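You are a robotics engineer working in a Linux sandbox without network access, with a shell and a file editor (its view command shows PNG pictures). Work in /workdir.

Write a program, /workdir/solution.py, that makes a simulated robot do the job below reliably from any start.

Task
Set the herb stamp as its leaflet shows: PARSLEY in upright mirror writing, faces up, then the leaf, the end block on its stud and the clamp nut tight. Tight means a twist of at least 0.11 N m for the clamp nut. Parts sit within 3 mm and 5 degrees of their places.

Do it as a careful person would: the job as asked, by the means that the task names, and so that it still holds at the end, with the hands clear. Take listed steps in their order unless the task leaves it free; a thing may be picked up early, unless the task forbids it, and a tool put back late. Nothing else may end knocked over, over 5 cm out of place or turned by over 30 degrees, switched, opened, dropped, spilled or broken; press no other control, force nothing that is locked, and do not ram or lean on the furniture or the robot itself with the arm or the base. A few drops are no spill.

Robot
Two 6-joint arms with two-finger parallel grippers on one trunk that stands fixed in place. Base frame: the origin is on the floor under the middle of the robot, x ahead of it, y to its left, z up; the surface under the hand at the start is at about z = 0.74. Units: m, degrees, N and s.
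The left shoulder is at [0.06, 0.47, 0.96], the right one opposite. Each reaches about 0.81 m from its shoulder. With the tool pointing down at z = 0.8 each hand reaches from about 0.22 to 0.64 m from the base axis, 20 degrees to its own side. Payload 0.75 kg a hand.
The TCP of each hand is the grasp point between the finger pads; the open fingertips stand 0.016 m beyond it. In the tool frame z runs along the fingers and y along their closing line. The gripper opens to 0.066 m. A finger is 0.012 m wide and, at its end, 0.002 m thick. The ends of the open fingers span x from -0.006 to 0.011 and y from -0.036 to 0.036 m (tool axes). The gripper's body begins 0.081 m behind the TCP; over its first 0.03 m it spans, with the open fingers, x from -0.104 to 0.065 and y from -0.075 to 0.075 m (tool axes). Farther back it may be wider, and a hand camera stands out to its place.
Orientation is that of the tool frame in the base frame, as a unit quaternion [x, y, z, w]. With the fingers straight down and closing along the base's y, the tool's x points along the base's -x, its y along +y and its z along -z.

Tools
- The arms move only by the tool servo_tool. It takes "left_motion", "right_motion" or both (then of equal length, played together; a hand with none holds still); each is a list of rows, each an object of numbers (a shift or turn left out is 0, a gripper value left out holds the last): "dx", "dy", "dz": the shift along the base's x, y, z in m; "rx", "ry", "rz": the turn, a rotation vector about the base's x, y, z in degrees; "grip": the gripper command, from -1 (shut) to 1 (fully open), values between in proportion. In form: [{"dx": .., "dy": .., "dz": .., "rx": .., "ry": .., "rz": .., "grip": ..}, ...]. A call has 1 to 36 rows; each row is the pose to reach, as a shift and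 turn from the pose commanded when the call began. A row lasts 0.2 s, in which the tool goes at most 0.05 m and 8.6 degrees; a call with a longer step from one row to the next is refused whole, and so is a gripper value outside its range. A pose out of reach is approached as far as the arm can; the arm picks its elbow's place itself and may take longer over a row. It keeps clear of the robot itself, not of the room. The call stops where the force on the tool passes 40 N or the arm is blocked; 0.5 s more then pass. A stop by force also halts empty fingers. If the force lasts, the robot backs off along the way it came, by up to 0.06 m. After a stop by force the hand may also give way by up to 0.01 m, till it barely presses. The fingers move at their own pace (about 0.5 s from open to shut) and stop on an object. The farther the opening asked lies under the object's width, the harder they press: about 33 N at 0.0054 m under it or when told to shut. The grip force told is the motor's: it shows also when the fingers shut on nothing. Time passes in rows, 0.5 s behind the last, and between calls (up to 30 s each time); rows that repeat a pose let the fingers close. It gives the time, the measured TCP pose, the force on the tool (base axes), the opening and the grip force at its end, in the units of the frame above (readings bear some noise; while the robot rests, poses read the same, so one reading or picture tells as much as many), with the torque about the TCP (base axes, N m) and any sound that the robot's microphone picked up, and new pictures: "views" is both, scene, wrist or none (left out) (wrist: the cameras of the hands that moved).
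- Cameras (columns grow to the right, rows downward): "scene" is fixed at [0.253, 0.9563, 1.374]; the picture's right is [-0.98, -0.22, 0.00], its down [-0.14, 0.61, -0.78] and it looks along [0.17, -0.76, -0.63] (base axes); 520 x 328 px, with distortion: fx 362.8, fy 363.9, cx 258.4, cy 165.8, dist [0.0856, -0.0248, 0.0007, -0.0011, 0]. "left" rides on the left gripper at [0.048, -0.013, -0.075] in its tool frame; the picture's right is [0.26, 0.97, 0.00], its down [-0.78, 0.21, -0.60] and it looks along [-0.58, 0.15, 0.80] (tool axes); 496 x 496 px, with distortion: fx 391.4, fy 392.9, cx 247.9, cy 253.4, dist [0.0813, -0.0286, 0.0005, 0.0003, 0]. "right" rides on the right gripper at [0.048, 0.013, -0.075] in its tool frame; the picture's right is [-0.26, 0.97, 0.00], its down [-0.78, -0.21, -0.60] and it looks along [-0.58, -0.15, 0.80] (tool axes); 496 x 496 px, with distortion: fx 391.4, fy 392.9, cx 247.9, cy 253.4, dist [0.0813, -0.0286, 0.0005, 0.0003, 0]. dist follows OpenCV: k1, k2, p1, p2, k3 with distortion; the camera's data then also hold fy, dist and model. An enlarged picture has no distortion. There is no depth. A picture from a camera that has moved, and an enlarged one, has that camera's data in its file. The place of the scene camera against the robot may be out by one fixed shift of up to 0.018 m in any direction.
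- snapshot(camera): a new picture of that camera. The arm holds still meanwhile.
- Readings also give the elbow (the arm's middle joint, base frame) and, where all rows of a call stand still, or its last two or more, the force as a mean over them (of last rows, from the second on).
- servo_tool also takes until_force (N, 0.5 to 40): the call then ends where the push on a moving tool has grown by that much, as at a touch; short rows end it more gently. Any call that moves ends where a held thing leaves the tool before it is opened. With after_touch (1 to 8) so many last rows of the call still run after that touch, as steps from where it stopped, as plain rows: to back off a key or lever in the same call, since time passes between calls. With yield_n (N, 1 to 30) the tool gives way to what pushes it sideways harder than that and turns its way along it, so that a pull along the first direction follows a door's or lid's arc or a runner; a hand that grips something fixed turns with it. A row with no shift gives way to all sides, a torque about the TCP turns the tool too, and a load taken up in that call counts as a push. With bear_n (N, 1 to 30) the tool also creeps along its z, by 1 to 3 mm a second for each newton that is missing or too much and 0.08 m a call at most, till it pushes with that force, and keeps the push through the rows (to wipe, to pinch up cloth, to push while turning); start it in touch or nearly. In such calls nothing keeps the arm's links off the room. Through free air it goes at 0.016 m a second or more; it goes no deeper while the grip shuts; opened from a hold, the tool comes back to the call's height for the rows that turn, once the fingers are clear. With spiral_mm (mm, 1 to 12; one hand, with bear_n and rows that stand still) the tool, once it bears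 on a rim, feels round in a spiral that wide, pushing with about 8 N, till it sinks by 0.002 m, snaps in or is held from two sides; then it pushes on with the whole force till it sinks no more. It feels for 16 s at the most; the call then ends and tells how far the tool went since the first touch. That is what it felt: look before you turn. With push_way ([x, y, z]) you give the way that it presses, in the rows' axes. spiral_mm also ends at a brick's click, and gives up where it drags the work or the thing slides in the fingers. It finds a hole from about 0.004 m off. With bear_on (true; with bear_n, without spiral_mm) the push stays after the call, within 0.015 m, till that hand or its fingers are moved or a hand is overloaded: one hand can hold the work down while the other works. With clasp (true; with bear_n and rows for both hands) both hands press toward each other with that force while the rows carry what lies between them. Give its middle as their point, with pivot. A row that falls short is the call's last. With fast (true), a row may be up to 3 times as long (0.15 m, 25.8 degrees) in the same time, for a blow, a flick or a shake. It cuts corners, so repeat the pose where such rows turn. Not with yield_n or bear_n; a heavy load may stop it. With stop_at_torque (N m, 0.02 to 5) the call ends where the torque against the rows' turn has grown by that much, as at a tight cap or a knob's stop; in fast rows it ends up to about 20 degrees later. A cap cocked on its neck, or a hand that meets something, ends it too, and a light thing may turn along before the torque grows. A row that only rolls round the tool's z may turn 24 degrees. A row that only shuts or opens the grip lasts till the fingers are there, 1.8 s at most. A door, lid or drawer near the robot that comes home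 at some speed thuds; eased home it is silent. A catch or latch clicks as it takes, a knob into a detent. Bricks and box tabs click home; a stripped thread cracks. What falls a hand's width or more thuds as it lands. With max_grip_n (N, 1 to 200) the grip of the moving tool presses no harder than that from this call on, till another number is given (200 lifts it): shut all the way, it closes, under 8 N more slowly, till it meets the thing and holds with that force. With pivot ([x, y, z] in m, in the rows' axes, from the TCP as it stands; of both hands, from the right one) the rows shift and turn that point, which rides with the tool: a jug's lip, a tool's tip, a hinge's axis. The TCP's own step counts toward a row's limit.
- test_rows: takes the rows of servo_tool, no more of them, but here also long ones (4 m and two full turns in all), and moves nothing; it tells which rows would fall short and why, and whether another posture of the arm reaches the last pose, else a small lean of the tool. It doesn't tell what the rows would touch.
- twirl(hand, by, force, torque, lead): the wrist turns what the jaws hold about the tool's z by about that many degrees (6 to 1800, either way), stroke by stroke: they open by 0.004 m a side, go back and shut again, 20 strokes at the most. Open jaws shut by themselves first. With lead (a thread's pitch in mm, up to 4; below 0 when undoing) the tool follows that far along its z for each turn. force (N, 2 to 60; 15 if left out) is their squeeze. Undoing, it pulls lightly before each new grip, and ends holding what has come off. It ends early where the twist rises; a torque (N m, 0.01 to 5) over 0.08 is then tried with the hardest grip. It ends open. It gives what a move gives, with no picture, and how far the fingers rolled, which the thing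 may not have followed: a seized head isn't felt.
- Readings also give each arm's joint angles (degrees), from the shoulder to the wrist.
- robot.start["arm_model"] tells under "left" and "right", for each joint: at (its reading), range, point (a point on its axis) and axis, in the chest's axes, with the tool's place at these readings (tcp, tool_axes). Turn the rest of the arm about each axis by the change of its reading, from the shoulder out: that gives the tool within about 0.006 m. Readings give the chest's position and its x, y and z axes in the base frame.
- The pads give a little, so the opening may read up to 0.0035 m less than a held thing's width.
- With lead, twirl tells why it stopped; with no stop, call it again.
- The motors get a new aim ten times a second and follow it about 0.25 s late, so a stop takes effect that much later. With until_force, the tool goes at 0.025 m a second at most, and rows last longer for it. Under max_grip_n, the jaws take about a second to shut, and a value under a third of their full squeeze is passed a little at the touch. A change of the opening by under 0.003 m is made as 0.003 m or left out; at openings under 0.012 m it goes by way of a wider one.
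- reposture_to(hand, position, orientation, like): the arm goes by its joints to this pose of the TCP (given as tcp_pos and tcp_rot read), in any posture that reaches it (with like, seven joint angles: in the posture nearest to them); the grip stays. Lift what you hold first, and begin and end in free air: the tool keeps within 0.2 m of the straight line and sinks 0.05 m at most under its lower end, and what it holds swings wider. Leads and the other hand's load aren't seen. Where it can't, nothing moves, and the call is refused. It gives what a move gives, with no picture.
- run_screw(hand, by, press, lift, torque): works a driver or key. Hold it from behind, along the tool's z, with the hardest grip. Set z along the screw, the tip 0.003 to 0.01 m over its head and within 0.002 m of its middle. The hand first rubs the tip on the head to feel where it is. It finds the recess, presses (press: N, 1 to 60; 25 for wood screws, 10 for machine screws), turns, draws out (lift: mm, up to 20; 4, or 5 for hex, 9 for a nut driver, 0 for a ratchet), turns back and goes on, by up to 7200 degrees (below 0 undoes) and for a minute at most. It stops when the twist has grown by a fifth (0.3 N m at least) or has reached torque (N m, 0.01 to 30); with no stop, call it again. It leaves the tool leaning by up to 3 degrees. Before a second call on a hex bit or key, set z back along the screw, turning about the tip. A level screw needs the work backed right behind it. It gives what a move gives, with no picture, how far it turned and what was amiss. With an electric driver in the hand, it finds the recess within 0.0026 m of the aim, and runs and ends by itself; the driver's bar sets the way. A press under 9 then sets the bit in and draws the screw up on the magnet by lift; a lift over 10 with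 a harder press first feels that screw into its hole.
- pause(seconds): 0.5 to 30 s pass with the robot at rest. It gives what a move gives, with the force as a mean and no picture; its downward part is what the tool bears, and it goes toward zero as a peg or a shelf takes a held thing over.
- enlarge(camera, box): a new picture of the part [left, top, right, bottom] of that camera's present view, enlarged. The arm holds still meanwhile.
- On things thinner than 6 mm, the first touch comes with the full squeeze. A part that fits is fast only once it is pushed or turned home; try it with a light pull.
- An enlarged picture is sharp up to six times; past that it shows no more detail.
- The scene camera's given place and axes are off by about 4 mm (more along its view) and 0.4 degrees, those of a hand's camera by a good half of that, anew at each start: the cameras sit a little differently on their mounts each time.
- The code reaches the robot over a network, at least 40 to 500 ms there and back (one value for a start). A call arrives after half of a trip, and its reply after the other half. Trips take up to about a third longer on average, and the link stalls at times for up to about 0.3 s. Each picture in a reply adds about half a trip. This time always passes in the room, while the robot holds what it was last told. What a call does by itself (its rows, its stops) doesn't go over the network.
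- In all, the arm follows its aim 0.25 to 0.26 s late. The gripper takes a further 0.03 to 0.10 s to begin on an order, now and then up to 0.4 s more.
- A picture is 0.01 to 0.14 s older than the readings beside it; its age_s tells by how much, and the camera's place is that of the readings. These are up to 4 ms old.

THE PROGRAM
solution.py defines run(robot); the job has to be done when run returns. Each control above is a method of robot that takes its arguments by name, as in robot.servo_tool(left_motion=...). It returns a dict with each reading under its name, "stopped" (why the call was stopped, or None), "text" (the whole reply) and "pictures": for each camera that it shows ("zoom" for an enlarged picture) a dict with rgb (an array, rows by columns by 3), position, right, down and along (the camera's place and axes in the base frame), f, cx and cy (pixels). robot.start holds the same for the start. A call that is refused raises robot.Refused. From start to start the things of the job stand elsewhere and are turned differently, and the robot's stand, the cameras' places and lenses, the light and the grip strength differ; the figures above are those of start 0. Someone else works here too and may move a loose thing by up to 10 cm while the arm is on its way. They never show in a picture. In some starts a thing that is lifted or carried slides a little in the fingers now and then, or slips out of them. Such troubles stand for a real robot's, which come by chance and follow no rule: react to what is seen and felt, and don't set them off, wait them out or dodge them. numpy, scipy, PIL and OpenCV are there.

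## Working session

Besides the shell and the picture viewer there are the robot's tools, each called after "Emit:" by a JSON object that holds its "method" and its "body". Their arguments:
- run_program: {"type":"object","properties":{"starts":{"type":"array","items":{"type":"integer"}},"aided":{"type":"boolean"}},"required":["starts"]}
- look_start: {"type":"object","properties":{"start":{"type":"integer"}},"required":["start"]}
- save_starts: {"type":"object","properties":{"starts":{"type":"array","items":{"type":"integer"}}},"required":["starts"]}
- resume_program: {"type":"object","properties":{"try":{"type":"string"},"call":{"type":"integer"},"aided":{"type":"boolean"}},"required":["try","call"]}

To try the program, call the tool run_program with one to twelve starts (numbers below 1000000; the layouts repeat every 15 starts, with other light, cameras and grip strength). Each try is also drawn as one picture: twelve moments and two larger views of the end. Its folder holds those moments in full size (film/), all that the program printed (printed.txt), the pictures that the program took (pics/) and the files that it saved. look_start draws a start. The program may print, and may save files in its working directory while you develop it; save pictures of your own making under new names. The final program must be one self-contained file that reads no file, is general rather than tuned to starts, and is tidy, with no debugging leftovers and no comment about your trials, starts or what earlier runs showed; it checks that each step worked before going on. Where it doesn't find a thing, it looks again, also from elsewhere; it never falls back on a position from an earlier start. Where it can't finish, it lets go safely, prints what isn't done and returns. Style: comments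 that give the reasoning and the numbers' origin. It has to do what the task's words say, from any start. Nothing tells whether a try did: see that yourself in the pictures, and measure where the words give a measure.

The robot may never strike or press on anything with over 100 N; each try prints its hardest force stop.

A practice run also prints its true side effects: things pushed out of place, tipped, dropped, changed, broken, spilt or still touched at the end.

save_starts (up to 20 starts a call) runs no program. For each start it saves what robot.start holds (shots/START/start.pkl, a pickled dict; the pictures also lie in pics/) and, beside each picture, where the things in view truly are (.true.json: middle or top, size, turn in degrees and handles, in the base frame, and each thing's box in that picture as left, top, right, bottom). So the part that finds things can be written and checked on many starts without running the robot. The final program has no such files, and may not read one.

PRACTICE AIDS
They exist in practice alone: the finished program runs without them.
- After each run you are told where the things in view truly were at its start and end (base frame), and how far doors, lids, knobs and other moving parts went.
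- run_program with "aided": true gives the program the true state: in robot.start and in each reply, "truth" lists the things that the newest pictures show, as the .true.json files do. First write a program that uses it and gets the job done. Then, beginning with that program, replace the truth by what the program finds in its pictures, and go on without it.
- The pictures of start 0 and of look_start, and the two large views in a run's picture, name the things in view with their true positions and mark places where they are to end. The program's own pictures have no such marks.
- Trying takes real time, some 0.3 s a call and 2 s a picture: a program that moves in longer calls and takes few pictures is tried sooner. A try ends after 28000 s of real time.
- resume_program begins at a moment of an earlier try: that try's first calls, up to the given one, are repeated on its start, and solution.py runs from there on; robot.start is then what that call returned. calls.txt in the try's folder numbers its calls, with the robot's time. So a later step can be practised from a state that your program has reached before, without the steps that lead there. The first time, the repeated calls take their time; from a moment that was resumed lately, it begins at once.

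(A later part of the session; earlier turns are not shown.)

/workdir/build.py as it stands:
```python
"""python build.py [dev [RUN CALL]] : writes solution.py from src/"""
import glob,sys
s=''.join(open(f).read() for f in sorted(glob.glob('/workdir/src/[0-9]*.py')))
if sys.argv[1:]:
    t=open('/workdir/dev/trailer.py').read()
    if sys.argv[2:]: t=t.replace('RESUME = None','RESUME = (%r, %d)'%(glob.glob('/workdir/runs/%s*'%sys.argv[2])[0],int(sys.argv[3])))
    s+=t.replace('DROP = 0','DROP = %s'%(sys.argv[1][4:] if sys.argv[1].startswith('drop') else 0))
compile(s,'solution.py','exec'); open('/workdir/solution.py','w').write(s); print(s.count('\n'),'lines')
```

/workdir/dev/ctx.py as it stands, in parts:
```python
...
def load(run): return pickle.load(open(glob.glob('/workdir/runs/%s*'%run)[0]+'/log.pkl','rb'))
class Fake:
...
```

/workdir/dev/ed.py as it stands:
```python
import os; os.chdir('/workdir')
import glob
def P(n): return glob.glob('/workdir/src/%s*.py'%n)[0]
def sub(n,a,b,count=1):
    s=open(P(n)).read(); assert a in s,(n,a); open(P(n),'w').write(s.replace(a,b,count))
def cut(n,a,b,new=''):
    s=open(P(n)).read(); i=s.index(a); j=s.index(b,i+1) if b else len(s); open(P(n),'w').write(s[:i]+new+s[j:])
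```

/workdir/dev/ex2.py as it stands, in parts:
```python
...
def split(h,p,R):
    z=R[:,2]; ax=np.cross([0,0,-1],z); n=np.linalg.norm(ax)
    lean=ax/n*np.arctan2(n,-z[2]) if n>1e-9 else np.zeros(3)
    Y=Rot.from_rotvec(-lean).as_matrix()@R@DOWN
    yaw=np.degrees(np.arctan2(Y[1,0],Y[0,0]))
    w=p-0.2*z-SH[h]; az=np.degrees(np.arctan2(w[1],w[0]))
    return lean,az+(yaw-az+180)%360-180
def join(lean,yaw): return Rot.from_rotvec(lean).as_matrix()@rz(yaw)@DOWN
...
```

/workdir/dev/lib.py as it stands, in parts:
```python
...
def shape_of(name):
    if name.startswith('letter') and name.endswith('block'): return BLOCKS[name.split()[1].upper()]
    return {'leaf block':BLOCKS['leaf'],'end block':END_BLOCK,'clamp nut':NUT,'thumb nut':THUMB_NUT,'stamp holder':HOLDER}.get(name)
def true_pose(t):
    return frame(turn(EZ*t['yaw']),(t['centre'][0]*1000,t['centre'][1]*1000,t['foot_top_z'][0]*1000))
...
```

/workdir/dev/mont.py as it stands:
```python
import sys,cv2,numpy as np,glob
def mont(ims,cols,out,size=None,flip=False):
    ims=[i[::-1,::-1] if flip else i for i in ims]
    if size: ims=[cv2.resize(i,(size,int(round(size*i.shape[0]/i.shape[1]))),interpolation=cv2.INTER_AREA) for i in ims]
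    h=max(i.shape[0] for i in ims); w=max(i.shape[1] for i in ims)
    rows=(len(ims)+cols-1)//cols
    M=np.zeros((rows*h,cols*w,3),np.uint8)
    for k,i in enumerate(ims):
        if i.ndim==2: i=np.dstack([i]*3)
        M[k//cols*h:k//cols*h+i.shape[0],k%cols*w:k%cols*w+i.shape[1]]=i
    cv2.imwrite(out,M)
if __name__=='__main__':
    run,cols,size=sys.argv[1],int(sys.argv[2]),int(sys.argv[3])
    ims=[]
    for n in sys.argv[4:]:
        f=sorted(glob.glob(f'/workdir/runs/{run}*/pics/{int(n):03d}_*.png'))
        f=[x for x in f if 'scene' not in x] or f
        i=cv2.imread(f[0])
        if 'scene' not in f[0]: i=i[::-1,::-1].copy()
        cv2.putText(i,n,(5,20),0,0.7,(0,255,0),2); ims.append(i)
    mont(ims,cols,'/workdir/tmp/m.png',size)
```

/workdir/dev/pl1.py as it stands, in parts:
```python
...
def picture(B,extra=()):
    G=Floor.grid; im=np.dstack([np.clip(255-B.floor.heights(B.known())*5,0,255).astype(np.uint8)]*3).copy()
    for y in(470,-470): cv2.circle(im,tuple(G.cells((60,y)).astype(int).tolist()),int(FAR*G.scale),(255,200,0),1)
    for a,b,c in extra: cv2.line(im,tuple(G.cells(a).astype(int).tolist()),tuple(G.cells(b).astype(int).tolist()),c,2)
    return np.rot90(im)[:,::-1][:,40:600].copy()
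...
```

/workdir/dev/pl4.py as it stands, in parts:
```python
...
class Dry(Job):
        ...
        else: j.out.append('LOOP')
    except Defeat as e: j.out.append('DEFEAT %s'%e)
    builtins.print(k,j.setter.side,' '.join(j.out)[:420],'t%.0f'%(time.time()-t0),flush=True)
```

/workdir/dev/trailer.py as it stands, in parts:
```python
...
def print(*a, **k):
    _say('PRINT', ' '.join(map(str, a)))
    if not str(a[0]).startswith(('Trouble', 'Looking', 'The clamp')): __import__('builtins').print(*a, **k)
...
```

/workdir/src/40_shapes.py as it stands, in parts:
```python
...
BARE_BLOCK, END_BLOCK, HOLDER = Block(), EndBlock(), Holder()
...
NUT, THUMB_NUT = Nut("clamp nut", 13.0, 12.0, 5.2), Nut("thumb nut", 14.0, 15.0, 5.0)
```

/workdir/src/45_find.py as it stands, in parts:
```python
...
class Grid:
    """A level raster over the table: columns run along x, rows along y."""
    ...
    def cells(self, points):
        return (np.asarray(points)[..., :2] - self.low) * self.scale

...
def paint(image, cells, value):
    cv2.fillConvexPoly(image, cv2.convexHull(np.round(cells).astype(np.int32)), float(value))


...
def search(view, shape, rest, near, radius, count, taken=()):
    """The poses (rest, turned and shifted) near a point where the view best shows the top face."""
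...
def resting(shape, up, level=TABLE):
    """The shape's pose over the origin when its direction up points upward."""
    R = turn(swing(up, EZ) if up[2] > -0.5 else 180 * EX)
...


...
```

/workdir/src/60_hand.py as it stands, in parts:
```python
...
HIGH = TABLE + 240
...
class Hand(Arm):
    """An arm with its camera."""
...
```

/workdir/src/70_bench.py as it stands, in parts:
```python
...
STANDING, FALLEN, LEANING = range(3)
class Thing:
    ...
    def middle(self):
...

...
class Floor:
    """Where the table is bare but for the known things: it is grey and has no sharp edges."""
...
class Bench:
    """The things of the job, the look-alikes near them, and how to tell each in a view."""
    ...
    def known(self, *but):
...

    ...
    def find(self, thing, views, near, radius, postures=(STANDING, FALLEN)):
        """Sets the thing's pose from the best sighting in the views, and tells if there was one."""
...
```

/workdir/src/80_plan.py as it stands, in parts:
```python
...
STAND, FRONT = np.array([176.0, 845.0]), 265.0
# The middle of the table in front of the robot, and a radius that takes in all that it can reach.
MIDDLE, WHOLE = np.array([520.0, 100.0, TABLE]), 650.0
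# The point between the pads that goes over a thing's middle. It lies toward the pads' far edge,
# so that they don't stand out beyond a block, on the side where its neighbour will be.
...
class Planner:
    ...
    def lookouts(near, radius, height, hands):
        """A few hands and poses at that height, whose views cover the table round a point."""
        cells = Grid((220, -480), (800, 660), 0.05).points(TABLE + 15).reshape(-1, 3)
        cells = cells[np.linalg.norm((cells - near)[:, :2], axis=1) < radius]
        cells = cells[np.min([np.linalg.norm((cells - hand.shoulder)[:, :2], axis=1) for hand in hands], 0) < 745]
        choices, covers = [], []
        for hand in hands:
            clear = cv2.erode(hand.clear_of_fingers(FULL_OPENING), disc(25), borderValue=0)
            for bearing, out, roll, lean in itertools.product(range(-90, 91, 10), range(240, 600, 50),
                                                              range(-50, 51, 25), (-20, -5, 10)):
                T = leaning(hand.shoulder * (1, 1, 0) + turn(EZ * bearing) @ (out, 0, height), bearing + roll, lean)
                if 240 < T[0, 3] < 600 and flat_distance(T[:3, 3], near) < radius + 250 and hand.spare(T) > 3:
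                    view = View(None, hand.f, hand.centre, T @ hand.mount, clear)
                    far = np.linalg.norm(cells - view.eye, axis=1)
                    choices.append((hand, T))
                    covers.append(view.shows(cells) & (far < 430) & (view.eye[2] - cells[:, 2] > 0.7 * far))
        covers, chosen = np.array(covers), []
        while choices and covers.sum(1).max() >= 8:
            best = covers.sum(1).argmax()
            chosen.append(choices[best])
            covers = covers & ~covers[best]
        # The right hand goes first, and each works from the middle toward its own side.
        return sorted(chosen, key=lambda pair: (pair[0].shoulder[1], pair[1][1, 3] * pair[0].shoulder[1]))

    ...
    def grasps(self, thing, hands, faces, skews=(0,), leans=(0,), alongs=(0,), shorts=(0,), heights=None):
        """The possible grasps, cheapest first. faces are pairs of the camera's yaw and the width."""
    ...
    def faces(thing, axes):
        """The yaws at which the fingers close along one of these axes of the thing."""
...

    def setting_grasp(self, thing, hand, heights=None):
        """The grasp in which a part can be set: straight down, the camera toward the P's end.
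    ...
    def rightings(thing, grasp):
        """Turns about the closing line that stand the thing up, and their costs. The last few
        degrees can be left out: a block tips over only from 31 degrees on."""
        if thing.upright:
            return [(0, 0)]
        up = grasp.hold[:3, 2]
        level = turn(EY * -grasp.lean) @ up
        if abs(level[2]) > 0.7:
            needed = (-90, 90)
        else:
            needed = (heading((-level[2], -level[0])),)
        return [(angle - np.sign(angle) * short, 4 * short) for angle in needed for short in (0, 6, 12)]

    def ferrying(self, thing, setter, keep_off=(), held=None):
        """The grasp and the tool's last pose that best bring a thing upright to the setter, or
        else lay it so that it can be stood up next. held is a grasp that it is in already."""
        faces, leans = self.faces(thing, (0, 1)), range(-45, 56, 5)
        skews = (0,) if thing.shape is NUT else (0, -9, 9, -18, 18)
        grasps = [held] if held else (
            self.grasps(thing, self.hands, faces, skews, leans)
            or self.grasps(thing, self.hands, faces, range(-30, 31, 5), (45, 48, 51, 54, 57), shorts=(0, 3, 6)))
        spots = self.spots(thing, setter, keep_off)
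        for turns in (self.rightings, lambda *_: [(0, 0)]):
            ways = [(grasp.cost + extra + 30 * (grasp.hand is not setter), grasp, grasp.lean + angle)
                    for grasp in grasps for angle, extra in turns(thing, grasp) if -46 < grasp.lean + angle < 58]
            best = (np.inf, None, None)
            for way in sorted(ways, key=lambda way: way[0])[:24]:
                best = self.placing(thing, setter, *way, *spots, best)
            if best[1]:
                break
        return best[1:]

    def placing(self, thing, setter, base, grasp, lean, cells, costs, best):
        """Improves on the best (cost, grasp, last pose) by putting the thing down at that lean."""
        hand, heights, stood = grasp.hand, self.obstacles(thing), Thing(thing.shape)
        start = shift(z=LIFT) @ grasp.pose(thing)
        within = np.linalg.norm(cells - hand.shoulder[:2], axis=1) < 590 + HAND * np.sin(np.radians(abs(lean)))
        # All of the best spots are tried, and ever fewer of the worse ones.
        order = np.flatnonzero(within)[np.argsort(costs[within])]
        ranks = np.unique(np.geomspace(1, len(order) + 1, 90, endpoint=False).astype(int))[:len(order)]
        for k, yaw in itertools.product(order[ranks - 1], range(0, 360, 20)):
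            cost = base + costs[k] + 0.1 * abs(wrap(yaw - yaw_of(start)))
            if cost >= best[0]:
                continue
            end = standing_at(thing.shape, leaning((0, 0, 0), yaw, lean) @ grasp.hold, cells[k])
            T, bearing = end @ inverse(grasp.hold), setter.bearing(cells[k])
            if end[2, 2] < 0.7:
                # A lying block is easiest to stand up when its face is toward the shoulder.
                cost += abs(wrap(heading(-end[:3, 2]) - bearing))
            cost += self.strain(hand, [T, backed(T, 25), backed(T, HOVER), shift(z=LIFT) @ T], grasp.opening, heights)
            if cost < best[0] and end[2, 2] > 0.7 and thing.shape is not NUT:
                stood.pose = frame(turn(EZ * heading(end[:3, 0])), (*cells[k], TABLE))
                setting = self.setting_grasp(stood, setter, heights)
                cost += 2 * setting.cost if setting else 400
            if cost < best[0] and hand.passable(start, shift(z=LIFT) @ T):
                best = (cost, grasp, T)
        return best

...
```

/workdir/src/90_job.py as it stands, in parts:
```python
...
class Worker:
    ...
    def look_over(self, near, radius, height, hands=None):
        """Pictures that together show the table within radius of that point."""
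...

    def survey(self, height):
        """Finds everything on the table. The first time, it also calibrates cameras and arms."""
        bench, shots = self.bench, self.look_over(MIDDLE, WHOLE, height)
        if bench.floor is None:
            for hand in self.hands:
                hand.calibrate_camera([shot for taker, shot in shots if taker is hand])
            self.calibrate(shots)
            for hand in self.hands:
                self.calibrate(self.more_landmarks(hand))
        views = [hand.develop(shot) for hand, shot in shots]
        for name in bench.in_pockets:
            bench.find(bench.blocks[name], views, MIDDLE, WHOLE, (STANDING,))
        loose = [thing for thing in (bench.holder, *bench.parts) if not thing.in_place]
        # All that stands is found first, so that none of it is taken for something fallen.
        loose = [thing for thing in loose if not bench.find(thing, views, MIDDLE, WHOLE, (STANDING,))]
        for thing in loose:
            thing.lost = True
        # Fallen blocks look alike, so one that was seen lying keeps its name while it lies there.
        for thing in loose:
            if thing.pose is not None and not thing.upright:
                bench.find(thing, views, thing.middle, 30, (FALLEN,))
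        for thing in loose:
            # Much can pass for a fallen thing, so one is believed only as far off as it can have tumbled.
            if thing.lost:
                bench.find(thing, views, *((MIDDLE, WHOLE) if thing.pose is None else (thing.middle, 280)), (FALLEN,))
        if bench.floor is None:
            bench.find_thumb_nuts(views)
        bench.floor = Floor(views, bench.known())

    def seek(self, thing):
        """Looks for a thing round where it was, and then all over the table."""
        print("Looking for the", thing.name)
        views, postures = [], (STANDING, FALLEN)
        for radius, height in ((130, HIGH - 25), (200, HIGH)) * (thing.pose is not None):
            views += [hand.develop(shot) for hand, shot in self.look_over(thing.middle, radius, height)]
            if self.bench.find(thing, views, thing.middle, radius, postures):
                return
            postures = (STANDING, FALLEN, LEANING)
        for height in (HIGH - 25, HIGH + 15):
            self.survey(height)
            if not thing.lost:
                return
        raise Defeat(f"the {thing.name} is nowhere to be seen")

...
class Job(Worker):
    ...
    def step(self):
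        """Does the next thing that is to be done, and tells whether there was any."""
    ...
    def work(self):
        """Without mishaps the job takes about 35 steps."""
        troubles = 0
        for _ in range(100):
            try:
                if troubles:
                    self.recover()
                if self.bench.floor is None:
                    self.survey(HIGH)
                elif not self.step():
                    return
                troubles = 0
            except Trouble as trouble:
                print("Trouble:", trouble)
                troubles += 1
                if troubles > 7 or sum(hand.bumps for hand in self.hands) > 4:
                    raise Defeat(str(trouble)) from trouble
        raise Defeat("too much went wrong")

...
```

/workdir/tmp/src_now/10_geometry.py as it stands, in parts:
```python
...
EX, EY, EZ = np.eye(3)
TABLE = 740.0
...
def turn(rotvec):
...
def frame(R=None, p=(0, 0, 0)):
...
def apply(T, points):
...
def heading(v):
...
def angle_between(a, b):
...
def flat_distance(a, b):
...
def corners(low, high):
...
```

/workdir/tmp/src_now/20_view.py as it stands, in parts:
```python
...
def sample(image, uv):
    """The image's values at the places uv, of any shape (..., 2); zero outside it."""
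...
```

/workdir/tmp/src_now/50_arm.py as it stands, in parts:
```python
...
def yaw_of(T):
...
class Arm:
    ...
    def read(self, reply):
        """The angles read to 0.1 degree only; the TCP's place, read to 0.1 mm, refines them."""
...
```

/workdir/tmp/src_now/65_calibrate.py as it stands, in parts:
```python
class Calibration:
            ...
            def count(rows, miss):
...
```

```bash
cd /workdir/dev; cat pl1.py; python - <<'E'
import pickle,glob,numpy as np
from ctx import truth_at
seen={}
for d in sorted(glob.glob('/workdir/runs/04[89]*')):
    k=int(d.split('start')[1])%15; L=pickle.load(open(d+'/log.pkl','rb')); T={}
    for n,kw,r in L[:30]:
        for t in r.get('truth') or []: T.setdefault(t['name'],t)
    seen[k]=T
pickle.dump(seen,open('/workdir/tmp/layouts.pkl','wb'))
print(sorted(set(n for T in seen.values() for n in T)))
for k in sorted(seen):
    T=seen[k]; b=np.array(T['letter board']['centre'][:2])*1000
    rel=lambda n:'%4d %4d'%tuple(np.array(T[n]['centre'][:2])*1000-b)
    B=np.array([T[n]['centre'][:2] for n in ['letter %s block'%c for c in 'parsley']+['leaf block'] if n in T])*1000-b
    print(k,b.round(),'holder',rel('stamp holder'),'end',rel('end block'),'nut',rel('clamp nut'),'blocks x',B[:,0].min().round(),B[:,0].max().round(),'y',B[:,1].min().round(),B[:,1].max().round())
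E
```

```text
from sv5 import *
import json
def truth_bench(k):
    """bench from the truth of layout k"""
    T={}
    for f in glob.glob(f'/workdir/shots/{k}/pics/*.true.json')+glob.glob(f'/workdir/shots/{k}/*.true.json'):
        j=json.load(open(f)); 
        for t in (j if isinstance(j,list) else j.get('things',j.get('truth'))): T[t['name']]=t
    B=Bench(); F=Floor.__new__(Floor); F.bare=np.ones(F.grid.xy.shape[:2],np.uint8); B.floor=F; all_={t.name:t for t in [*B.blocks.values(),B.holder,B.end_block,B.nut]}
    for name,t in T.items():
        s=shape_of(name); c=np.array(t['centre'])*1000
        if s is not None and s.name in all_:
            th=all_[s.name]; th.pose=true_pose(t); th.lost=False
            if t['tilt']>45: th.pose=frame(turn(EZ*t['yaw']),(c[0],c[1],0))@resting(s,EX if c[2]<750 else EY)
        else:
            h=np.array(t['size'])*500+5; m=np.zeros(F.bare.shape,np.float32); paint(m,F.grid.cells(corners(-h,h)@turn(EZ*t['yaw']).T+c),1); F.bare[m>0]=0
    return B
def picture(B,extra=()):
    G=Floor.grid; im=np.dstack([np.clip(255-B.floor.heights(B.known())*5,0,255).astype(np.uint8)]*3).copy()
    for y in(470,-470): cv2.circle(im,tuple(G.cells((60,y)).astype(int).tolist()),int(FAR*G.scale),(255,200,0),1)
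    for a,b,c in extra: cv2.line(im,tuple(G.cells(a).astype(int).tolist()),tuple(G.cells(b).astype(int).tolist()),c,2)
    return np.rot90(im)[:,::-1][:,40:600].copy()
if __name__=='__main__':
  ims=[]; start=pickle.load(open('/workdir/shots/0/start.pkl','rb')); H=[Hand(Fake(start),s) for s in('left','right')]
  for k in map(int,sys.argv[1:]):
    B=truth_bench(k); P=Planner(B,H); t0=time.time(); o=[]; ex=[]
    for h in H:
        aw=awkwardness(h,B.holder.pose[:2,3],heading(B.holder.pose[:3,0])); r=P.dragging(h) if aw>0 else (0,None,None,[])
        n=sum(beyond_reach(h,p.middle[:2])>25 for p in B.parts if p.pose is not None); o.append((0.4*r[0]+100*n,h,r,n))
    _,h,r,n=min(o,key=lambda x:x[0]); txt='%d %s costs %s ferries %d'%(k,h.side,[round(x[0]) if x[0]<1e9 else None for x in o],n)
    if r[1] is not None:
        txt+=' drag by %s lean %d along %d way %s awk %.0f'%(r[1].hand.side,r[1].lean,r[1].along,[p.name for p in r[3]],awkwardness(h,r[2][-1][:2,3],heading(r[2][-1][:3,0])))
        ex+=[(apply(p,(-103,0,0)),apply(p,(103,0,0)),(0,0,255) if i==3 else (150,150,255)) for i,p in enumerate(r[2][3::3])]
    txt+=' t %.0f'%(time.time()-t0); t0=time.time(); old=B.holder.pose
    if r[1] is not None: B.holder.pose=r[2][-1]
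    for p in B.parts:
        if p.pose is None: txt+=' (%s?)'%p.name; continue
        g=P.setting_grasp(p,h)
        if g is None or g.cost>150:
            g,T=P.ferrying(p,h); c=g.cost if g else 0
            if g is None: txt+=' %s:NONE'%p.name; continue
            e=middle_of(p.shape,T@g.hold); txt+=' %s:%s%d/%d%s'%(p.name[:4],g.hand.side[0],g.lean,c,'!' if beyond_reach(h,e[:2])>20 else '')+('' if p.upright else '(up %.2f)'%(T@g.hold)[2,2]); ex.append((p.middle,e,(0,160,0)))
    B.holder.pose=old; print(txt,'t %.0f'%(time.time()-t0)); ims.append(picture(B,ex))
  mont(ims,3,f'/workdir/tmp/m{sys.argv[1]}.png')
['bridge bar', 'clamp nut', 'clay slug', 'clover die', 'end block', 'extruder barrel', 'herb marker', 'leaf block', 'leaflet', 'letter a block', 'letter b block', 'letter board', 'letter e block', 'letter f block', 'letter l block', 'letter p block', 'letter r block', 'letter s block', 'letter t block', 'letter v block', 'letter y block', 'piston', 'press screw', 'ribbon die', 'screw holder', 'square die', 'stamp holder', 'thumb nut']
0 [539. 450.] holder -227 -282 end  -57 -272 nut  -43 -474 blocks x -107.0 96.0 y -361.0 166.0
1 [539. 250.] holder  -48 -205 end -110 -291 nut  -73 -395 blocks x -193.0 123.0 y -335.0 110.0
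2 [539. 150.] holder -143 -214 end -207 -111 nut  -49 -446 blocks x -136.0 151.0 y -318.0 191.0
3 [589. 300.] holder -216 -334 end -190 -194 nut  -25 -127 blocks x -235.0 181.0 y -243.0 101.0
4 [539. 150.] holder -118 -277 end   12 -334 nut  -78 -451 blocks x -157.0 202.0 y -264.0 160.0
5 [539. 350.] holder    6 -352 end -144  -57 nut  -52 -486 blocks x -206.0 142.0 y -314.0 5.0
6 [539. 300.] holder -181 -341 end   -3 -323 nut   20 -253 blocks x -240.0 112.0 y -241.0 161.0
7 [539.  50.] holder   25 -340 end -110 -424 nut -103 -358 blocks x -208.0 112.0 y -266.0 158.0
8 [539. 350.] holder -212 -361 end  -44 -428 nut -102 -327 blocks x -230.0 173.0 y -234.0 153.0
9 [539. 150.] holder -160 -189 end   -1 -223 nut  -40 -439 blocks x -242.0 147.0 y -328.0 178.0
10 [539. 250.] holder  -51 -324 end -191   20 nut -143 -171 blocks x -195.0 145.0 y -235.0 187.0
11 [589. 300.] holder  -72 -217 end -157 -315 nut   19 -341 blocks x -222.0 179.0 y -215.0 146.0
12 [539. 250.] holder    6 -281 end -214 -306 nut  -54 -141 blocks x -216.0 123.0 y -272.0 183.0
13 [639. 300.] holder -143 -402 end  -35 -138 nut -147 -191 blocks x -186.0 145.0 y -259.0 130.0
14 [539. 350.] holder -154 -194 end  -75 -314 nut -102 -425 blocks x -244.0 131.0 y -350.0 115.0
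```

```bash
cd /workdir/dev; cat > pl6.py <<'E'
"""Job.step with stubbed handling on random layouts: python pl6.py FIRST LAST"""
from pl1 import *
import builtins
src=open('pl4.py').read(); exec(src[src.index('start='):src.index('for k in map')])
LAY=pickle.load(open('/workdir/tmp/layouts.pkl','rb'))
def random_bench(seed):
    rng=np.random.default_rng(seed); T=LAY[int(rng.integers(15))]; board=np.array(T['letter board']['centre'][:2])*1000
    B=Bench(); F=Floor.__new__(Floor); F.bare=np.ones(F.grid.xy.shape[:2],np.uint8); B.floor=F
    for name,t in T.items():
        s=shape_of(name); c=np.array(t['centre'])*1000
        if s is not None and s.name in Bench.in_pockets: th=B.blocks[s.name]; th.pose=true_pose(t); th.lost=False
        elif s is None or s.name=='thumb nut':
            h=np.array(t['size'])*500+5; m=np.zeros(F.bare.shape,np.float32); paint(m,F.grid.cells(corners(-h,h)@turn(EZ*t['yaw']).T+c),1); F.bare[m>0]=0
    fallen=int(rng.integers(8)) if rng.random()<0.4 else -1
    for th in [B.holder,B.end_block,B.nut,*B.parts[:8]]:
        room=F.room(B.known())
        for _ in range(5000):
            lo,hi={'holder':((-235,-410),(30,-170)),'end block':((-220,-440),(20,30)),'clamp nut':((-160,-490),(30,-110))}.get(th.name,((-245,-370),(205,195)))
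            xy=board+rng.uniform(lo,hi); up=EZ if fallen<0 or th is not B.parts[fallen] else [EX,-EX,EY,-EY,-EZ][rng.integers(5)]
            pose=frame(turn(EZ*rng.uniform(0,360)),(*xy,0))@resting(th.shape,up)
            pts=apply(pose,np.array(list(itertools.product(*[np.linspace(a,b,9) for a,b in zip(th.shape.low,th.shape.high)]))))
            if sample(room,F.grid.cells(pts)).min()>10 and min(flat_distance(xy,(60,y)) for y in (470,-470))<(745 if up is EZ else 690) and xy[0]>290: break
        th.pose,th.lost=pose,False
        if up is not EZ: th.model=BARE_BLOCK
    return B
if __name__=='__main__':
  for k in range(int(sys.argv[1]),int(sys.argv[2])):
    j=Dry(Fake(start)); j.bench=random_bench(k); j.planner=Planner(j.bench,j.hands); j.out=[]; t0=time.time()
    try:
        for n in range(60):
            if not j.step(): break
        else: j.out.append('LOOP')
    except Defeat as e: j.out.append('DEFEAT %s'%e)
    builtins.print(k,j.setter.side,' '.join(j.out).replace(':0 ',' '),'t%.0f'%(time.time()-t0),flush=True)
E
export OMP_NUM_THREADS=1; (python pl6.py 0 100 > ../tmp/pl6a.txt 2>&1 &) ; (python pl6.py 100 200 > ../tmp/pl6b.txt 2>&1 &); sleep 400; cat ../tmp/pl6?.txt | wc -l; grep -h "LOOP\|DEFEAT\|Error" ../tmp/pl6?.txt | cut -c1-400; head -5 ../tmp/pl6a.txt
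```

```text
34
0 left DRAG(r l10 a0 210mm -60deg awk 209>0) +P A/l45> +A +R +S L/r25> +L E/l45>lying E/l0>lying E/l0>lying E/l0>lying E/l0>lying E/l0>lying E/l0>lying E/l0>lying E/l0>lying E/l0>lying E/l0>lying E/l0>lying E/l0>lying E/l0>lying E/l0>lying E/l0>lying E/l0>lying E/l0>lying E/l0>lying E/l0>lying E/l0>lying E/l0>lying E/l0>lying E/l0>lying E/l0>lying E/l0>lying E/l0>lying E/l0>lying E/l0>lying E/l0>l
0 left DRAG(r l10 a0 210mm -60deg awk 209>0) +P A/l45> +A +R +S L/r25> +L E/l45>lying E/l0>lying E/l0>lying E/l0>lying E/l0>lying E/l0>lying E/l0>lying E/l0>lying E/l0>lying E/l0>lying E/l0>lying E/l0>lying E/l0>lying E/l0>lying E/l0>lying E/l0>lying E/l0>lying E/l0>lying E/l0>lying E/l0>lying E/l0>lying E/l0>lying E/l0>lying E/l0>lying E/l0>lying E/l0>lying E/l0>lying E/l0>lying E/l0>lying E/l0>lying E/l35>lying E/l-40>lying E/l-30>lying DEFEAT the E is out of reach t149
1 right +P +A R/l50> +R +S L/r30> +L E/l45> +E +Y:85 leaf/l25> +leaf +end  +clam:0 t13
2 right DRAG(r l0 a0 93mm 36deg awk 150>0) P/l25> +P +A R/l-35> +R S/r30> +S L/l0> +L E/l30> +E Y/l45> +Y leaf/r15> +leaf end /l0> +end  +clam:0 t24
3 left end /l0> DRAG(r l30 a0 151mm 0deg awk 131>0) P/l-5>lying P/l-30> +P A/l40> +A +R +S +L:28 E/l50> +E +Y +leaf +end  clam/r5> +clam:0 t19
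4 left DRAG(l l0 a0 23mm -24deg awk 36>0) +P +A +R +S L/l45> +L E/l50> +E Y/l25> +Y leaf/l30> +leaf end /l15> +end  clam/r0> +clam:0 t21
```

```bash
cd /workdir/dev; cat > d1.py <<'E'
from pl6 import *
k=int(sys.argv[1]); j=Dry(Fake(start)); j.bench=random_bench(k); j.planner=Planner(j.bench,j.hands); j.out=[]
t=j.bench.blocks[sys.argv[2]]; say=builtins.print; c=0
say('start',t.middle.round(),t.pose[:3,:3].round(2).tolist())
while c<3 and j.step():
    if j.out and j.out[-1].startswith(t.name[:4]+'/'): c+=1; say(j.out[-1],t.middle.round(),t.pose[:3,:3].round(2).tolist())
P=j.planner; G=P.grasps(t,j.hands,P.faces(t,(0,1)),(0,-9,9,-18,18),range(-45,56,5))
for g in G[:400:12]: say(g.hand.side,g.width,'lean',g.lean,'skew',g.skew,'cost %.0f'%g.cost,[(round(float(a)),e) for a,e in P.rightings(t,g)])
cv2.imwrite('/workdir/tmp/m.png',picture(j.bench))
E
OMP_NUM_THREADS=1 python d1.py 0 E
```

```text
start [445. -35. 755.] [[-0.95, 0.31, 0.0], [0.31, 0.95, 0.0], [0.0, 0.0, -1.0]]
E/l45>lying [312. 164. 748.] [[-0.0, 0.64, -0.77], [0.0, 0.77, 0.64], [1.0, -0.0, -0.0]]
E/l0>lying [312. 164. 748.] [[-0.0, 0.64, -0.77], [0.0, 0.77, 0.64], [1.0, -0.0, -0.0]]
E/l0>lying [312. 164. 748.] [[-0.0, 0.64, -0.77], [-0.0, 0.77, 0.64], [1.0, -0.0, -0.0]]
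left 22.0 lean 0 skew 0 cost 0 [(-90, 0), (-84, 24), (-78, 48)]
left 22.0 lean 5 skew -9 cost 34 [(-90, 0), (-84, 24), (-78, 48)]
left 22.0 lean -15 skew -9 cost 50 [(-90, 0), (-84, 24), (-78, 48)]
left 22.0 lean -10 skew 0 cost 61 [(90, 0), (84, 24), (78, 48)]
left 22.0 lean 10 skew 18 cost 69 [(-90, 0), (-84, 24), (-78, 48)]
left 22.0 lean -20 skew -18 cost 84 [(-90, 0), (-84, 24), (-78, 48)]
left 22.0 lean 30 skew 18 cost 100 [(-90, 0), (-84, 24), (-78, 48)]
left 22.0 lean 30 skew 9 cost 161 [(-90, 0), (-84, 24), (-78, 48)]
left 22.0 lean -40 skew 18 cost 267 [(-90, 0), (-84, 24), (-78, 48)]
```

```bash
cd /workdir/dev; sleep 570; cat ../tmp/pl6?.txt | wc -l; grep -h "LOOP\|DEFEAT\|Error" ../tmp/pl6?.txt | python -c "
import sys,re
for l in sys.stdin: print(re.sub(r'( \S+)\1{2,}',r'\1...',l.strip())[:300])"
```

```text
96
0 left DRAG(r l10 a0 210mm -60deg awk 209>0) +P A/l45> +A +R +S L/r25> +L E/l45>lying E/l0>lying... E/l35>lying E/l-40>lying E/l-30>lying DEFEAT the E is out of reach t149
27 left +P +A +R +S +L E/l0>lying... E/l-15>lying DEFEAT the E is out of reach t84
122 left DRAG(r l10 a0 193mm -48deg awk 207>0) +P A/l-10> +A +R S/r-10> +S L/l30> +L +E Y/l50>lying Y/l0>lying... Y/l-10>lying Y/l-20>lying Y/l-35>lying DEFEAT the Y is out of reach t99
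```

```bash
cd /workdir/dev; cat > _e.py <<'E'
from ed import *
sub('80','''    def ferrying(self''','''    def can_stand_up(self, thing, heights):
        """Whether there is room round a lying thing for the steep lean that this takes."""
        return any(LEANS[0] <= grasp.lean + angle <= LEANS[1] and grasp.cost < 250
                   for grasp in self.grasps(thing, self.hands, self.faces(thing, (0, 1)), leans=(-35, 45), heights=heights)
                   for angle, _ in self.rightings(thing, grasp))

    def ferrying(self''')
sub('80','''if -46 < grasp.lean + angle < 58]''','''
                    if LEANS[0] <= grasp.lean + angle <= LEANS[1]]''')
sub('80','''in turns(thing, grasp) \n''','''in turns(thing, grasp)\n''')
sub('80','''# The middle of the table in front''','''# Leant farther than this, the gripper's body meets the table before the fingers do.
LEANS = (-45.5, 57.5)
# The middle of the table in front''')
sub('80','''        hand, heights, stood = grasp.hand''','''        hand, heights, moved = grasp.hand''')
sub('80','''                stood.pose = frame(turn(EZ * heading(end[:3, 0])), (*cells[k], TABLE))
                setting = self.setting_grasp(stood, setter, heights)
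                cost += 2 * setting.cost if setting else 400
''','''                moved.pose = frame(turn(EZ * heading(end[:3, 0])), (*cells[k], TABLE))
                setting = self.setting_grasp(moved, setter, heights)
                cost += 2 * setting.cost if setting else 400
            elif cost < best[0] and end[2, 2] < 0.7:
                moved.pose = end
                cost += 0 if self.can_stand_up(moved, heights) else 400
''')
E
python _e.py; sed -n '/def ferrying/,/return best\[1:\]/p' ../src/80_plan.py; for k in 0 27 122; do OMP_NUM_THREADS=1 python pl6.py $k $((k+1)) | cut -c1-300; done
```

```text
    def ferrying(self, thing, setter, keep_off=(), held=None):
        """The grasp and the tool's last pose that best bring a thing upright to the setter, or
        else lay it so that it can be stood up next. held is a grasp that it is in already."""
        faces, leans = self.faces(thing, (0, 1)), range(-45, 56, 5)
        skews = (0,) if thing.shape is NUT else (0, -9, 9, -18, 18)
        grasps = [held] if held else (
            self.grasps(thing, self.hands, faces, skews, leans)
            or self.grasps(thing, self.hands, faces, range(-30, 31, 5), (45, 48, 51, 54, 57), shorts=(0, 3, 6)))
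        spots = self.spots(thing, setter, keep_off)
        for turns in (self.rightings, lambda *_: [(0, 0)]):
            ways = [(grasp.cost + extra + 30 * (grasp.hand is not setter), grasp, grasp.lean + angle)
                    for grasp in grasps for angle, extra in turns(thing, grasp)
                    if LEANS[0] <= grasp.lean + angle <= LEANS[1]]
            best = (np.inf, None, None)
            for way in sorted(ways, key=lambda way: way[0])[:24]:
                best = self.placing(thing, setter, *way, *spots, best)
            if best[1]:
                break
        return best[1:]
0 left DRAG(r l10 a0 210mm -60deg awk 209>0) +P A/l45> +A +R +S L/r25> +L E/l45>lying E/l-35> +E Y/l20> +Y +leaf end /l-15> +end  +clam:0 t53
27 left +P +A +R +S +L E/l0>lying E/l-30> +E +Y leaf/l20> +leaf end /l25> +end  +clam:0 t32
122 left DRAG(r l10 a0 193mm -48deg awk 207>0) +P A/l-10> +A +R S/r-10> +S L/l30> +L +E Y/l-40>lying Y/l-35> +Y +leaf +end  clam/r20> +clam:0 t46
```

```bash
cd /workdir/dev; pkill -f pl6.py; cat ../tmp/pl6?.txt > ../tmp/pl6_old.txt; wc -l ../tmp/pl6_old.txt; python - <<'E'
import re,collections
for l in open('/workdir/tmp/pl6_old.txt'):
    c=collections.Counter(re.findall(r'(\w+) ?/[lr]',l))
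    if (c and max(c.values())>2 and 'DEFEAT' not in l) or l.count('DRAG')>1 or ('DEFEAT' in l and 'lying' not in l) or 'LOOP' in l: print(l.strip()[:330])
E
cat > _e.py <<'E'
from ed import *
sub('80','LEANS = (-45.5, 57.5)','LEANS = (-46, 58)')
sub('80','any(LEANS[0] <= grasp.lean + angle <= LEANS[1]','any(LEANS[0] < grasp.lean + angle < LEANS[1]')
sub('80','if LEANS[0] <= grasp.lean + angle <= LEANS[1]','if LEANS[0] < grasp.lean + angle < LEANS[1]')
E
python _e.py
python - <<'E'
s=open('/workdir/dev/pl6.py').read()
s=s.replace("fallen=int(rng.integers(8)) if rng.random()<0.4 else -1","fallen=[int(rng.integers(8))] if rng.random()<0.4 else []\n    if seed>=1000: fallen=list(rng.choice(9,3,replace=False))")
s=s.replace("up=EZ if fallen<0 or th is not B.parts[fallen] else [EX,-EX,EY,-EY,-EZ][rng.integers(5)]","up=EZ if th not in [B.parts[f] for f in fallen] else EY if th is B.end_block else [EX,-EX,EY,-EY,-EZ][rng.integers(5)]")
s=s.replace("xy=board+rng.uniform(lo,hi);","xy=board+rng.uniform(lo,hi)+(rng.uniform(-70,70,2) if seed>=1000 else 0);")
s=s.replace("and xy[0]>290:","and xy[0]>(290 if seed<1000 else 250):").replace("if up is not EZ: th.model","if up is not EZ and th is not B.end_block: th.model")
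open('/workdir/dev/pl6.py','w').write(s)
E
export OMP_NUM_THREADS=1; (python pl6.py 200 330 > ../tmp/pl6a.txt 2>&1 &) ; (python pl6.py 1000 1080 > ../tmp/pl6b.txt 2>&1 &)
cat > pl6s.py <<'E'
import re,collections,glob
n=0
for f in sorted(glob.glob('/workdir/tmp/pl6[a-z].txt')):
  for l in open(f):
    n+=1; c=collections.Counter(re.findall(r'(\w+) ?/[lr]',l))
    if (c and max(c.values())>3) or l.count('DRAG')>2 or re.search('DEFEAT|LOOP|Error',l): print(re.sub(r'( \S+)\1{2,}',r'\1...',l.strip())[:330])
print(n)
E
```

```text
108 ../tmp/pl6_old.txt
101 left S/l0> end /l0> clam/r0> DRAG(r l-10 a0 272mm -24deg awk 261>0) +P A/l50> +A R/l50> +R +S L/r-10> +L E/r25> +E Y/l0> +Y leaf/l0>lying leaf/l0>lying leaf/l-25> +leaf +end  +clam:58 t31
```

```bash
cd /workdir/dev; grep -n "WHOLE\|MIDDLE" ../src/*.py | cut -c1-190; python pl6s.py
```

```text
../src/70_bench.py:336:            if self.nut.lost or not self.find(other, views, MIDDLE, WHOLE, (STANDING,)):
../src/80_plan.py:15:MIDDLE, WHOLE = np.array([520.0, 100.0, TABLE]), 650.0
../src/90_job.py:52:        bench, shots = self.bench, self.look_over(MIDDLE, WHOLE, height)
../src/90_job.py:61:            bench.find(bench.blocks[name], views, MIDDLE, WHOLE, (STANDING,))
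../src/90_job.py:64:        loose = [thing for thing in loose if not bench.find(thing, views, MIDDLE, WHOLE, (STANDING,))]
../src/90_job.py:74:                bench.find(thing, views, *((MIDDLE, WHOLE) if thing.pose is None else (thing.middle, 280)), (FALLEN,))
1000 left P/l0> end /l0> DRAG(r l-10 a0 115mm 12deg awk 115>0) +P +A +R S/l-25> +S DEFEAT the L is out of reach t14
4
```

```bash
cd /workdir/dev; cat > _e.py <<'E'
from ed import *
sub('80','''# The middle of the table in front of the robot, and a radius that takes in all that it can reach.
MIDDLE, WHOLE = np.array([520.0, 100.0, TABLE]), 650.0
''','''# The middle of the table in front of the robot, a radius that takes in what the arms reach well,
# and one that takes in all that they can reach.
MIDDLE, MOST, WHOLE = np.array([520.0, 90.0, TABLE]), 610.0, 820.0
''')
sub('80','Grid((220, -480), (800, 660), 0.05)','Grid((220, -740), (800, 900), 0.05)')
sub('90','''    def survey(self, height):''','''    def survey(self, height, radius):''')
sub('90','''self.look_over(MIDDLE, WHOLE, height)''','''self.look_over(MIDDLE, radius, height)''')
sub('90','''            bench.find(bench.blocks[name], views, MIDDLE, WHOLE, (STANDING,))''','''            bench.find(bench.blocks[name], views, MIDDLE, radius, (STANDING,))''')
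sub('90','''bench.find(thing, views, MIDDLE, WHOLE, (STANDING,))]''','''bench.find(thing, views, MIDDLE, radius, (STANDING,))]''')
sub('90','''*((MIDDLE, WHOLE) if''','''*((MIDDLE, radius) if''')
sub('90','''        for height in (HIGH - 25, HIGH + 15):
            self.survey(height)''','''        for height, radius in ((HIGH - 25, MOST), (HIGH + 15, WHOLE)):
            self.survey(height, radius)''')
sub('90','self.survey(HIGH)','self.survey(HIGH, MOST)')
sub('70','views, MIDDLE, WHOLE, (STANDING,))','views, MIDDLE, MOST, (STANDING,))')
E
python _e.py; cat > d2.py <<'E'
from pl1 import *
import builtins
start=pickle.load(open('/workdir/shots/0/start.pkl','rb')); H=[Hand(Fake(start),s) for s in('left','right')]
for h,r in((HIGH,MOST),(HIGH-25,MOST),(HIGH+15,WHOLE)):
    builtins.print(h,r,[(x.side[0],*T[:2,3].round().astype(int).tolist(),round(yaw_of(T)),round(angle_between(T[:3,2],-EZ))) for x,T in Planner.lookouts(MIDDLE,r,h,H)])
E
OMP_NUM_THREADS=1 python d2.py; grep -m12 "move" ../runs/049_start230/trace.txt | cut -c1-60
```

```text
980.0 610.0 [('r', 305, -46, 10, 20), ('r', 484, -225, 55, 20), ('r', 441, -250, -20, 20), ('r', 268, -350, -20, 20), ('r', 542, -385, 10, 20), ('r', 542, -385, 60, 20), ('l', 262, -84, -95, 10), ('l', 484, 225, -30, 20), ('l', 246, 248, -75, 20), ('l', 520, 303, -20, 20), ('l', 379, 354, -70, 20), ('l', 296, 428, -10, 20), ('l', 550, 470, -50, 20), ('l', 300, 470, 50, 20), ('l', 542, 555, -15, 20), ('l', 426, 603, 45, 20)]
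955.0 610.0 [('r', 528, -200, 55, 5), ('r', 320, -251, 15, 20), ('r', 268, -350, 80, 20), ('r', 542, -385, 35, 20), ('r', 542, -385, -15, 20), ('r', 296, -428, 10, 20), ('l', 305, 46, -35, 20), ('l', 255, 132, -110, 20), ('l', 484, 225, -30, 20), ('l', 246, 248, -75, 20), ('l', 320, 252, -15, 20), ('l', 592, 376, -10, 5), ('l', 500, 470, -25, 20), ('l', 300, 470, -25, 20), ('l', 345, 520, 35, 20), ('l', 542, 555, 10, 20)]
995.0 820.0 [('r', 375, -95, 0, 20), ('r', 246, -248, 75, 20), ('r', 520, -302, 45, 20), ('r', 345, -420, 60, 20), ('r', 296, -428, 10, 20), ('r', 550, -470, 25, 20), ('r', 268, -590, -5, 20), ('r', 520, -637, 5, 20), ('l', 305, 46, -10, 20), ('l', 474, 123, -40, 10), ('l', 520, 303, -45, 20), ('l', 244, 316, -40, 20), ('l', 345, 420, -60, 20), ('l', 296, 428, -10, 20), ('l', 550, 470, -25, 20), ('l', 542, 555, 35, 20), ('l', 311, 615, 80, 20), ('l', 484, 715, 5, 20), ('l', 435, 785, 40, 5)]
   3     move l [260.0 600.0 980.0|y-0.0 l0.0] off [ 0.3 -1.
   5     move r [375.0 -94.5 980.0|y25.0 l20.0] off [ 0.5  0
   7     move r [484.4 -224.9 980.0|y30.0 l20.0] off [ 0.4 -
   9     move r [473.5 -319.4 980.0|y70.0 l20.0] off [ 0.2 -
  11     move r [267.8 -349.9 980.0|y80.0 l20.0] off [-0.2  
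  13     move r [542.6 -384.8 980.0|y10.0 l20.0] off [ 0.2  
  15     move r [300.0 -469.9 980.0|y25.0 l20.0] off [-0.3  
  17     move r [260.0 -600.0 980.0|y-0.0 l0.0] off [ 0.8 -0
  19     move l [375.0 94.7 980.0|y-0.0 l20.0] off [-1.4  1.
  21     move l [435.4 155.1 980.0|y-40.0 l20.0] off [ 0.6  
  23     move l [278.5 209.6 980.0|y-100.0 l20.0] off [-0.  
  26     move l [520.4 302.5 980.0|y-20.0 l20.0] off [-1.3 -
```

```bash
cd /workdir/dev; sleep 560; python pl6s.py
```

```text
1000 left P/l0> end /l0> DRAG(r l-10 a0 115mm 12deg awk 115>0) +P +A +R S/l-25> +S DEFEAT the L is out of reach t14
51
```

```bash
cd /workdir/dev; sleep 570; python pl6s.py
```

```text
1000 left P/l0> end /l0> DRAG(r l-10 a0 115mm 12deg awk 115>0) +P +A +R S/l-25> +S DEFEAT the L is out of reach t14
103
```

```bash
cd /workdir/dev; cat > d1.py <<'E'
from pl6 import *
k=int(sys.argv[1]); j=Dry(Fake(start)); j.bench=random_bench(k); j.planner=Planner(j.bench,j.hands); j.out=[]
t=j.bench.blocks[sys.argv[2]]; say=builtins.print; c=0
say('start',t.middle.round(),t.pose[:3,:3].round(2).tolist(),[flat_distance(h.shoulder,t.middle) for h in j.hands])
E
OMP_NUM_THREADS=1 python d1.py 1000 L; wc -l ../tmp/pl6?.txt; head -12 ../tmp/pl6b.txt | cut -c1-260
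```

```text
start [719. 387. 751.] [[0.97, 0.0, -0.25], [-0.25, 0.0, -0.97], [0.0, 1.0, 0.0]] [664.6511219261454, 1081.6647320111515]
   68 ../tmp/pl6a.txt
   43 ../tmp/pl6b.txt
  111 total
1000 left P/l0> end /l0> DRAG(r l-10 a0 115mm 12deg awk 115>0) +P +A +R S/l-25> +S DEFEAT the L is out of reach t14
1001 left DRAG(r l10 a0 58mm -24deg awk 72>0) +P:20 A/l-25>lying A/l-35> +A +R:31 S/l-35> +S +L:125 E/l15> +E Y/l-35> +Y +leaf +end :2 clam/r20> +clam:0 t26
1002 right +P +A R/l0> +R +S L/l25> +L E/l-35> +E Y/r-25> +Y leaf/r55> +leaf end /r15>lying end /r-35> +end  clam/r20> +clam:0 t34
1003 right DRAG(r l-10 a0 101mm 12deg awk 83>0) P/l30> +P A/r-35>lying A/r-35> +A +R S/l-35> +S +L E/l5> +E Y/l15> +Y leaf/l-35> +leaf +end  +clam:0 t34
1004 left DRAG(r l-10 a88 346mm -12deg awk 322>0) +P A/l45> +A R/l-15> +R S/l-25> +S +L E/r35> +E Y/l25>lying Y/l-30> +Y leaf/l-25> +leaf end /r0> +end  clam/l25> +clam:0 t33
1005 left P/l40>lying P/l-35> +P A/r-5> +A R/l-30> +R S/l30> +S L/l-35> +L E/l30> +E Y/l0> +Y leaf/r50> +leaf +end  clam/r0> +clam:0 t33
1006 right +P +A R/r-40>lying R/r-35> +R +S:52 +L:5 E/r-35> +E +Y leaf/r55> +leaf end /r-25> +end  +clam:0 t22
1007 left DRAG(l l0 a0 0mm -24deg awk 14>0) P/l-40>lying P/l-35> +P +A +R +S L/l30> +L E/l-30> +E +Y leaf/l10> +leaf end /l-40> +end  +clam:0 t34
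1008 left DRAG(l l30 a0 86mm -48deg awk 131>0) P/l30> +P A/l-35> +A R/l55> +R +S L/l-35> +L +E:32 +Y +leaf end /r-35> +end  +clam:0 t17
1009 left clam/l10> DRAG(r l10 a0 170mm -12deg awk 163>0) P/l-35>lying P/l-35> +P A/l0>lying A/l-30> +A R/l0> +R +S L/r30> +L E/l-35> +E Y/l-10> +Y leaf/l55> +leaf end /r25> +end  +clam:0 t51
1010 left P/l0>lying clam/l0> DRAG(r l40 a0 116mm 12deg awk 106>0) P/l-30> +P +A +R S/l40> +S +L:9 E/r30> +E +Y leaf/l0>lying leaf/l-30> +leaf end /r50> +end  +clam:0 t48
1011 right DRAG(r l0 a0 23mm 60deg awk 28>0) P/l0> +P A/l-30>lying A/r-25> +A R/l35> +R S/r-35> +S +L E/r40> +E Y/l0> +Y leaf/l35> +leaf end /r50> +end  +clam:0 t38
```

```bash
cd /workdir/dev; cat > _e.py <<'E'
from ed import *
sub('80','''        faces, leans = self.faces(thing, (0, 1)), range(-45, 56, 5)
        skews = (0,) if thing.shape is NUT else (0, -9, 9, -18, 18)
        grasps = [held] if held else (
            self.grasps(thing, self.hands, faces, skews, leans)
            or self.grasps(thing, self.hands, faces, range(-30, 31, 5), (45, 48, 51, 54, 57), shorts=(0, 3, 6)))
''','''        skews = (0,) if thing.shape is NUT else (0, -9, 9, -18, 18)
        # At the very end of the arm's reach, a thing is taken with the fingertips, by whichever faces.
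        grasps = [held] if held else (
            self.grasps(thing, self.hands, self.faces(thing, (0, 1)), skews, range(-45, 56, 5))
            or self.grasps(thing, self.hands, self.faces(thing, (0, 1, 2)), range(-30, 31, 5), range(42, 58, 3),
                           shorts=(0, 3, 6)))
''')
sub('80','''        up = grasp.hold[:3, 2]
        level = turn(EY * -grasp.lean) @ up
        if abs(level[2]) > 0.7:
            needed = (-90, 90)
        else:
            needed = (heading((-level[2], -level[0])),)
''','''        # A thing on its face takes two quarter turns; one that is held by its ends can't be turned up.
        up = turn(EY * -grasp.lean) @ grasp.hold[:3, 2]
        needed = () if abs(up[1]) > 0.7 else (-90, 90) if abs(up[2]) > 0.7 else (heading((-up[2], -up[0])),)
''')
E
python _e.py; OMP_NUM_THREADS=1 python pl6.py 1000 1001; sleep 400;  python pl6s.py
```

```text
1000 left P/l0> end /l0> DRAG(r l-10 a0 115mm 12deg awk 115>0) +P +A +R S/l-25> +S L/l42>lying L/l-30> +L +E Y/l50>lying Y/l-35> +Y leaf/l20> +leaf +end  clam/l-10> +clam:0 t61
1000 left P/l0> end /l0> DRAG(r l-10 a0 115mm 12deg awk 115>0) +P +A +R S/l-25> +S DEFEAT the L is out of reach t14
152
```

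```bash
cd /workdir; cp -r src snap/src_050; python build.py dev
```

```text
2428 lines
```

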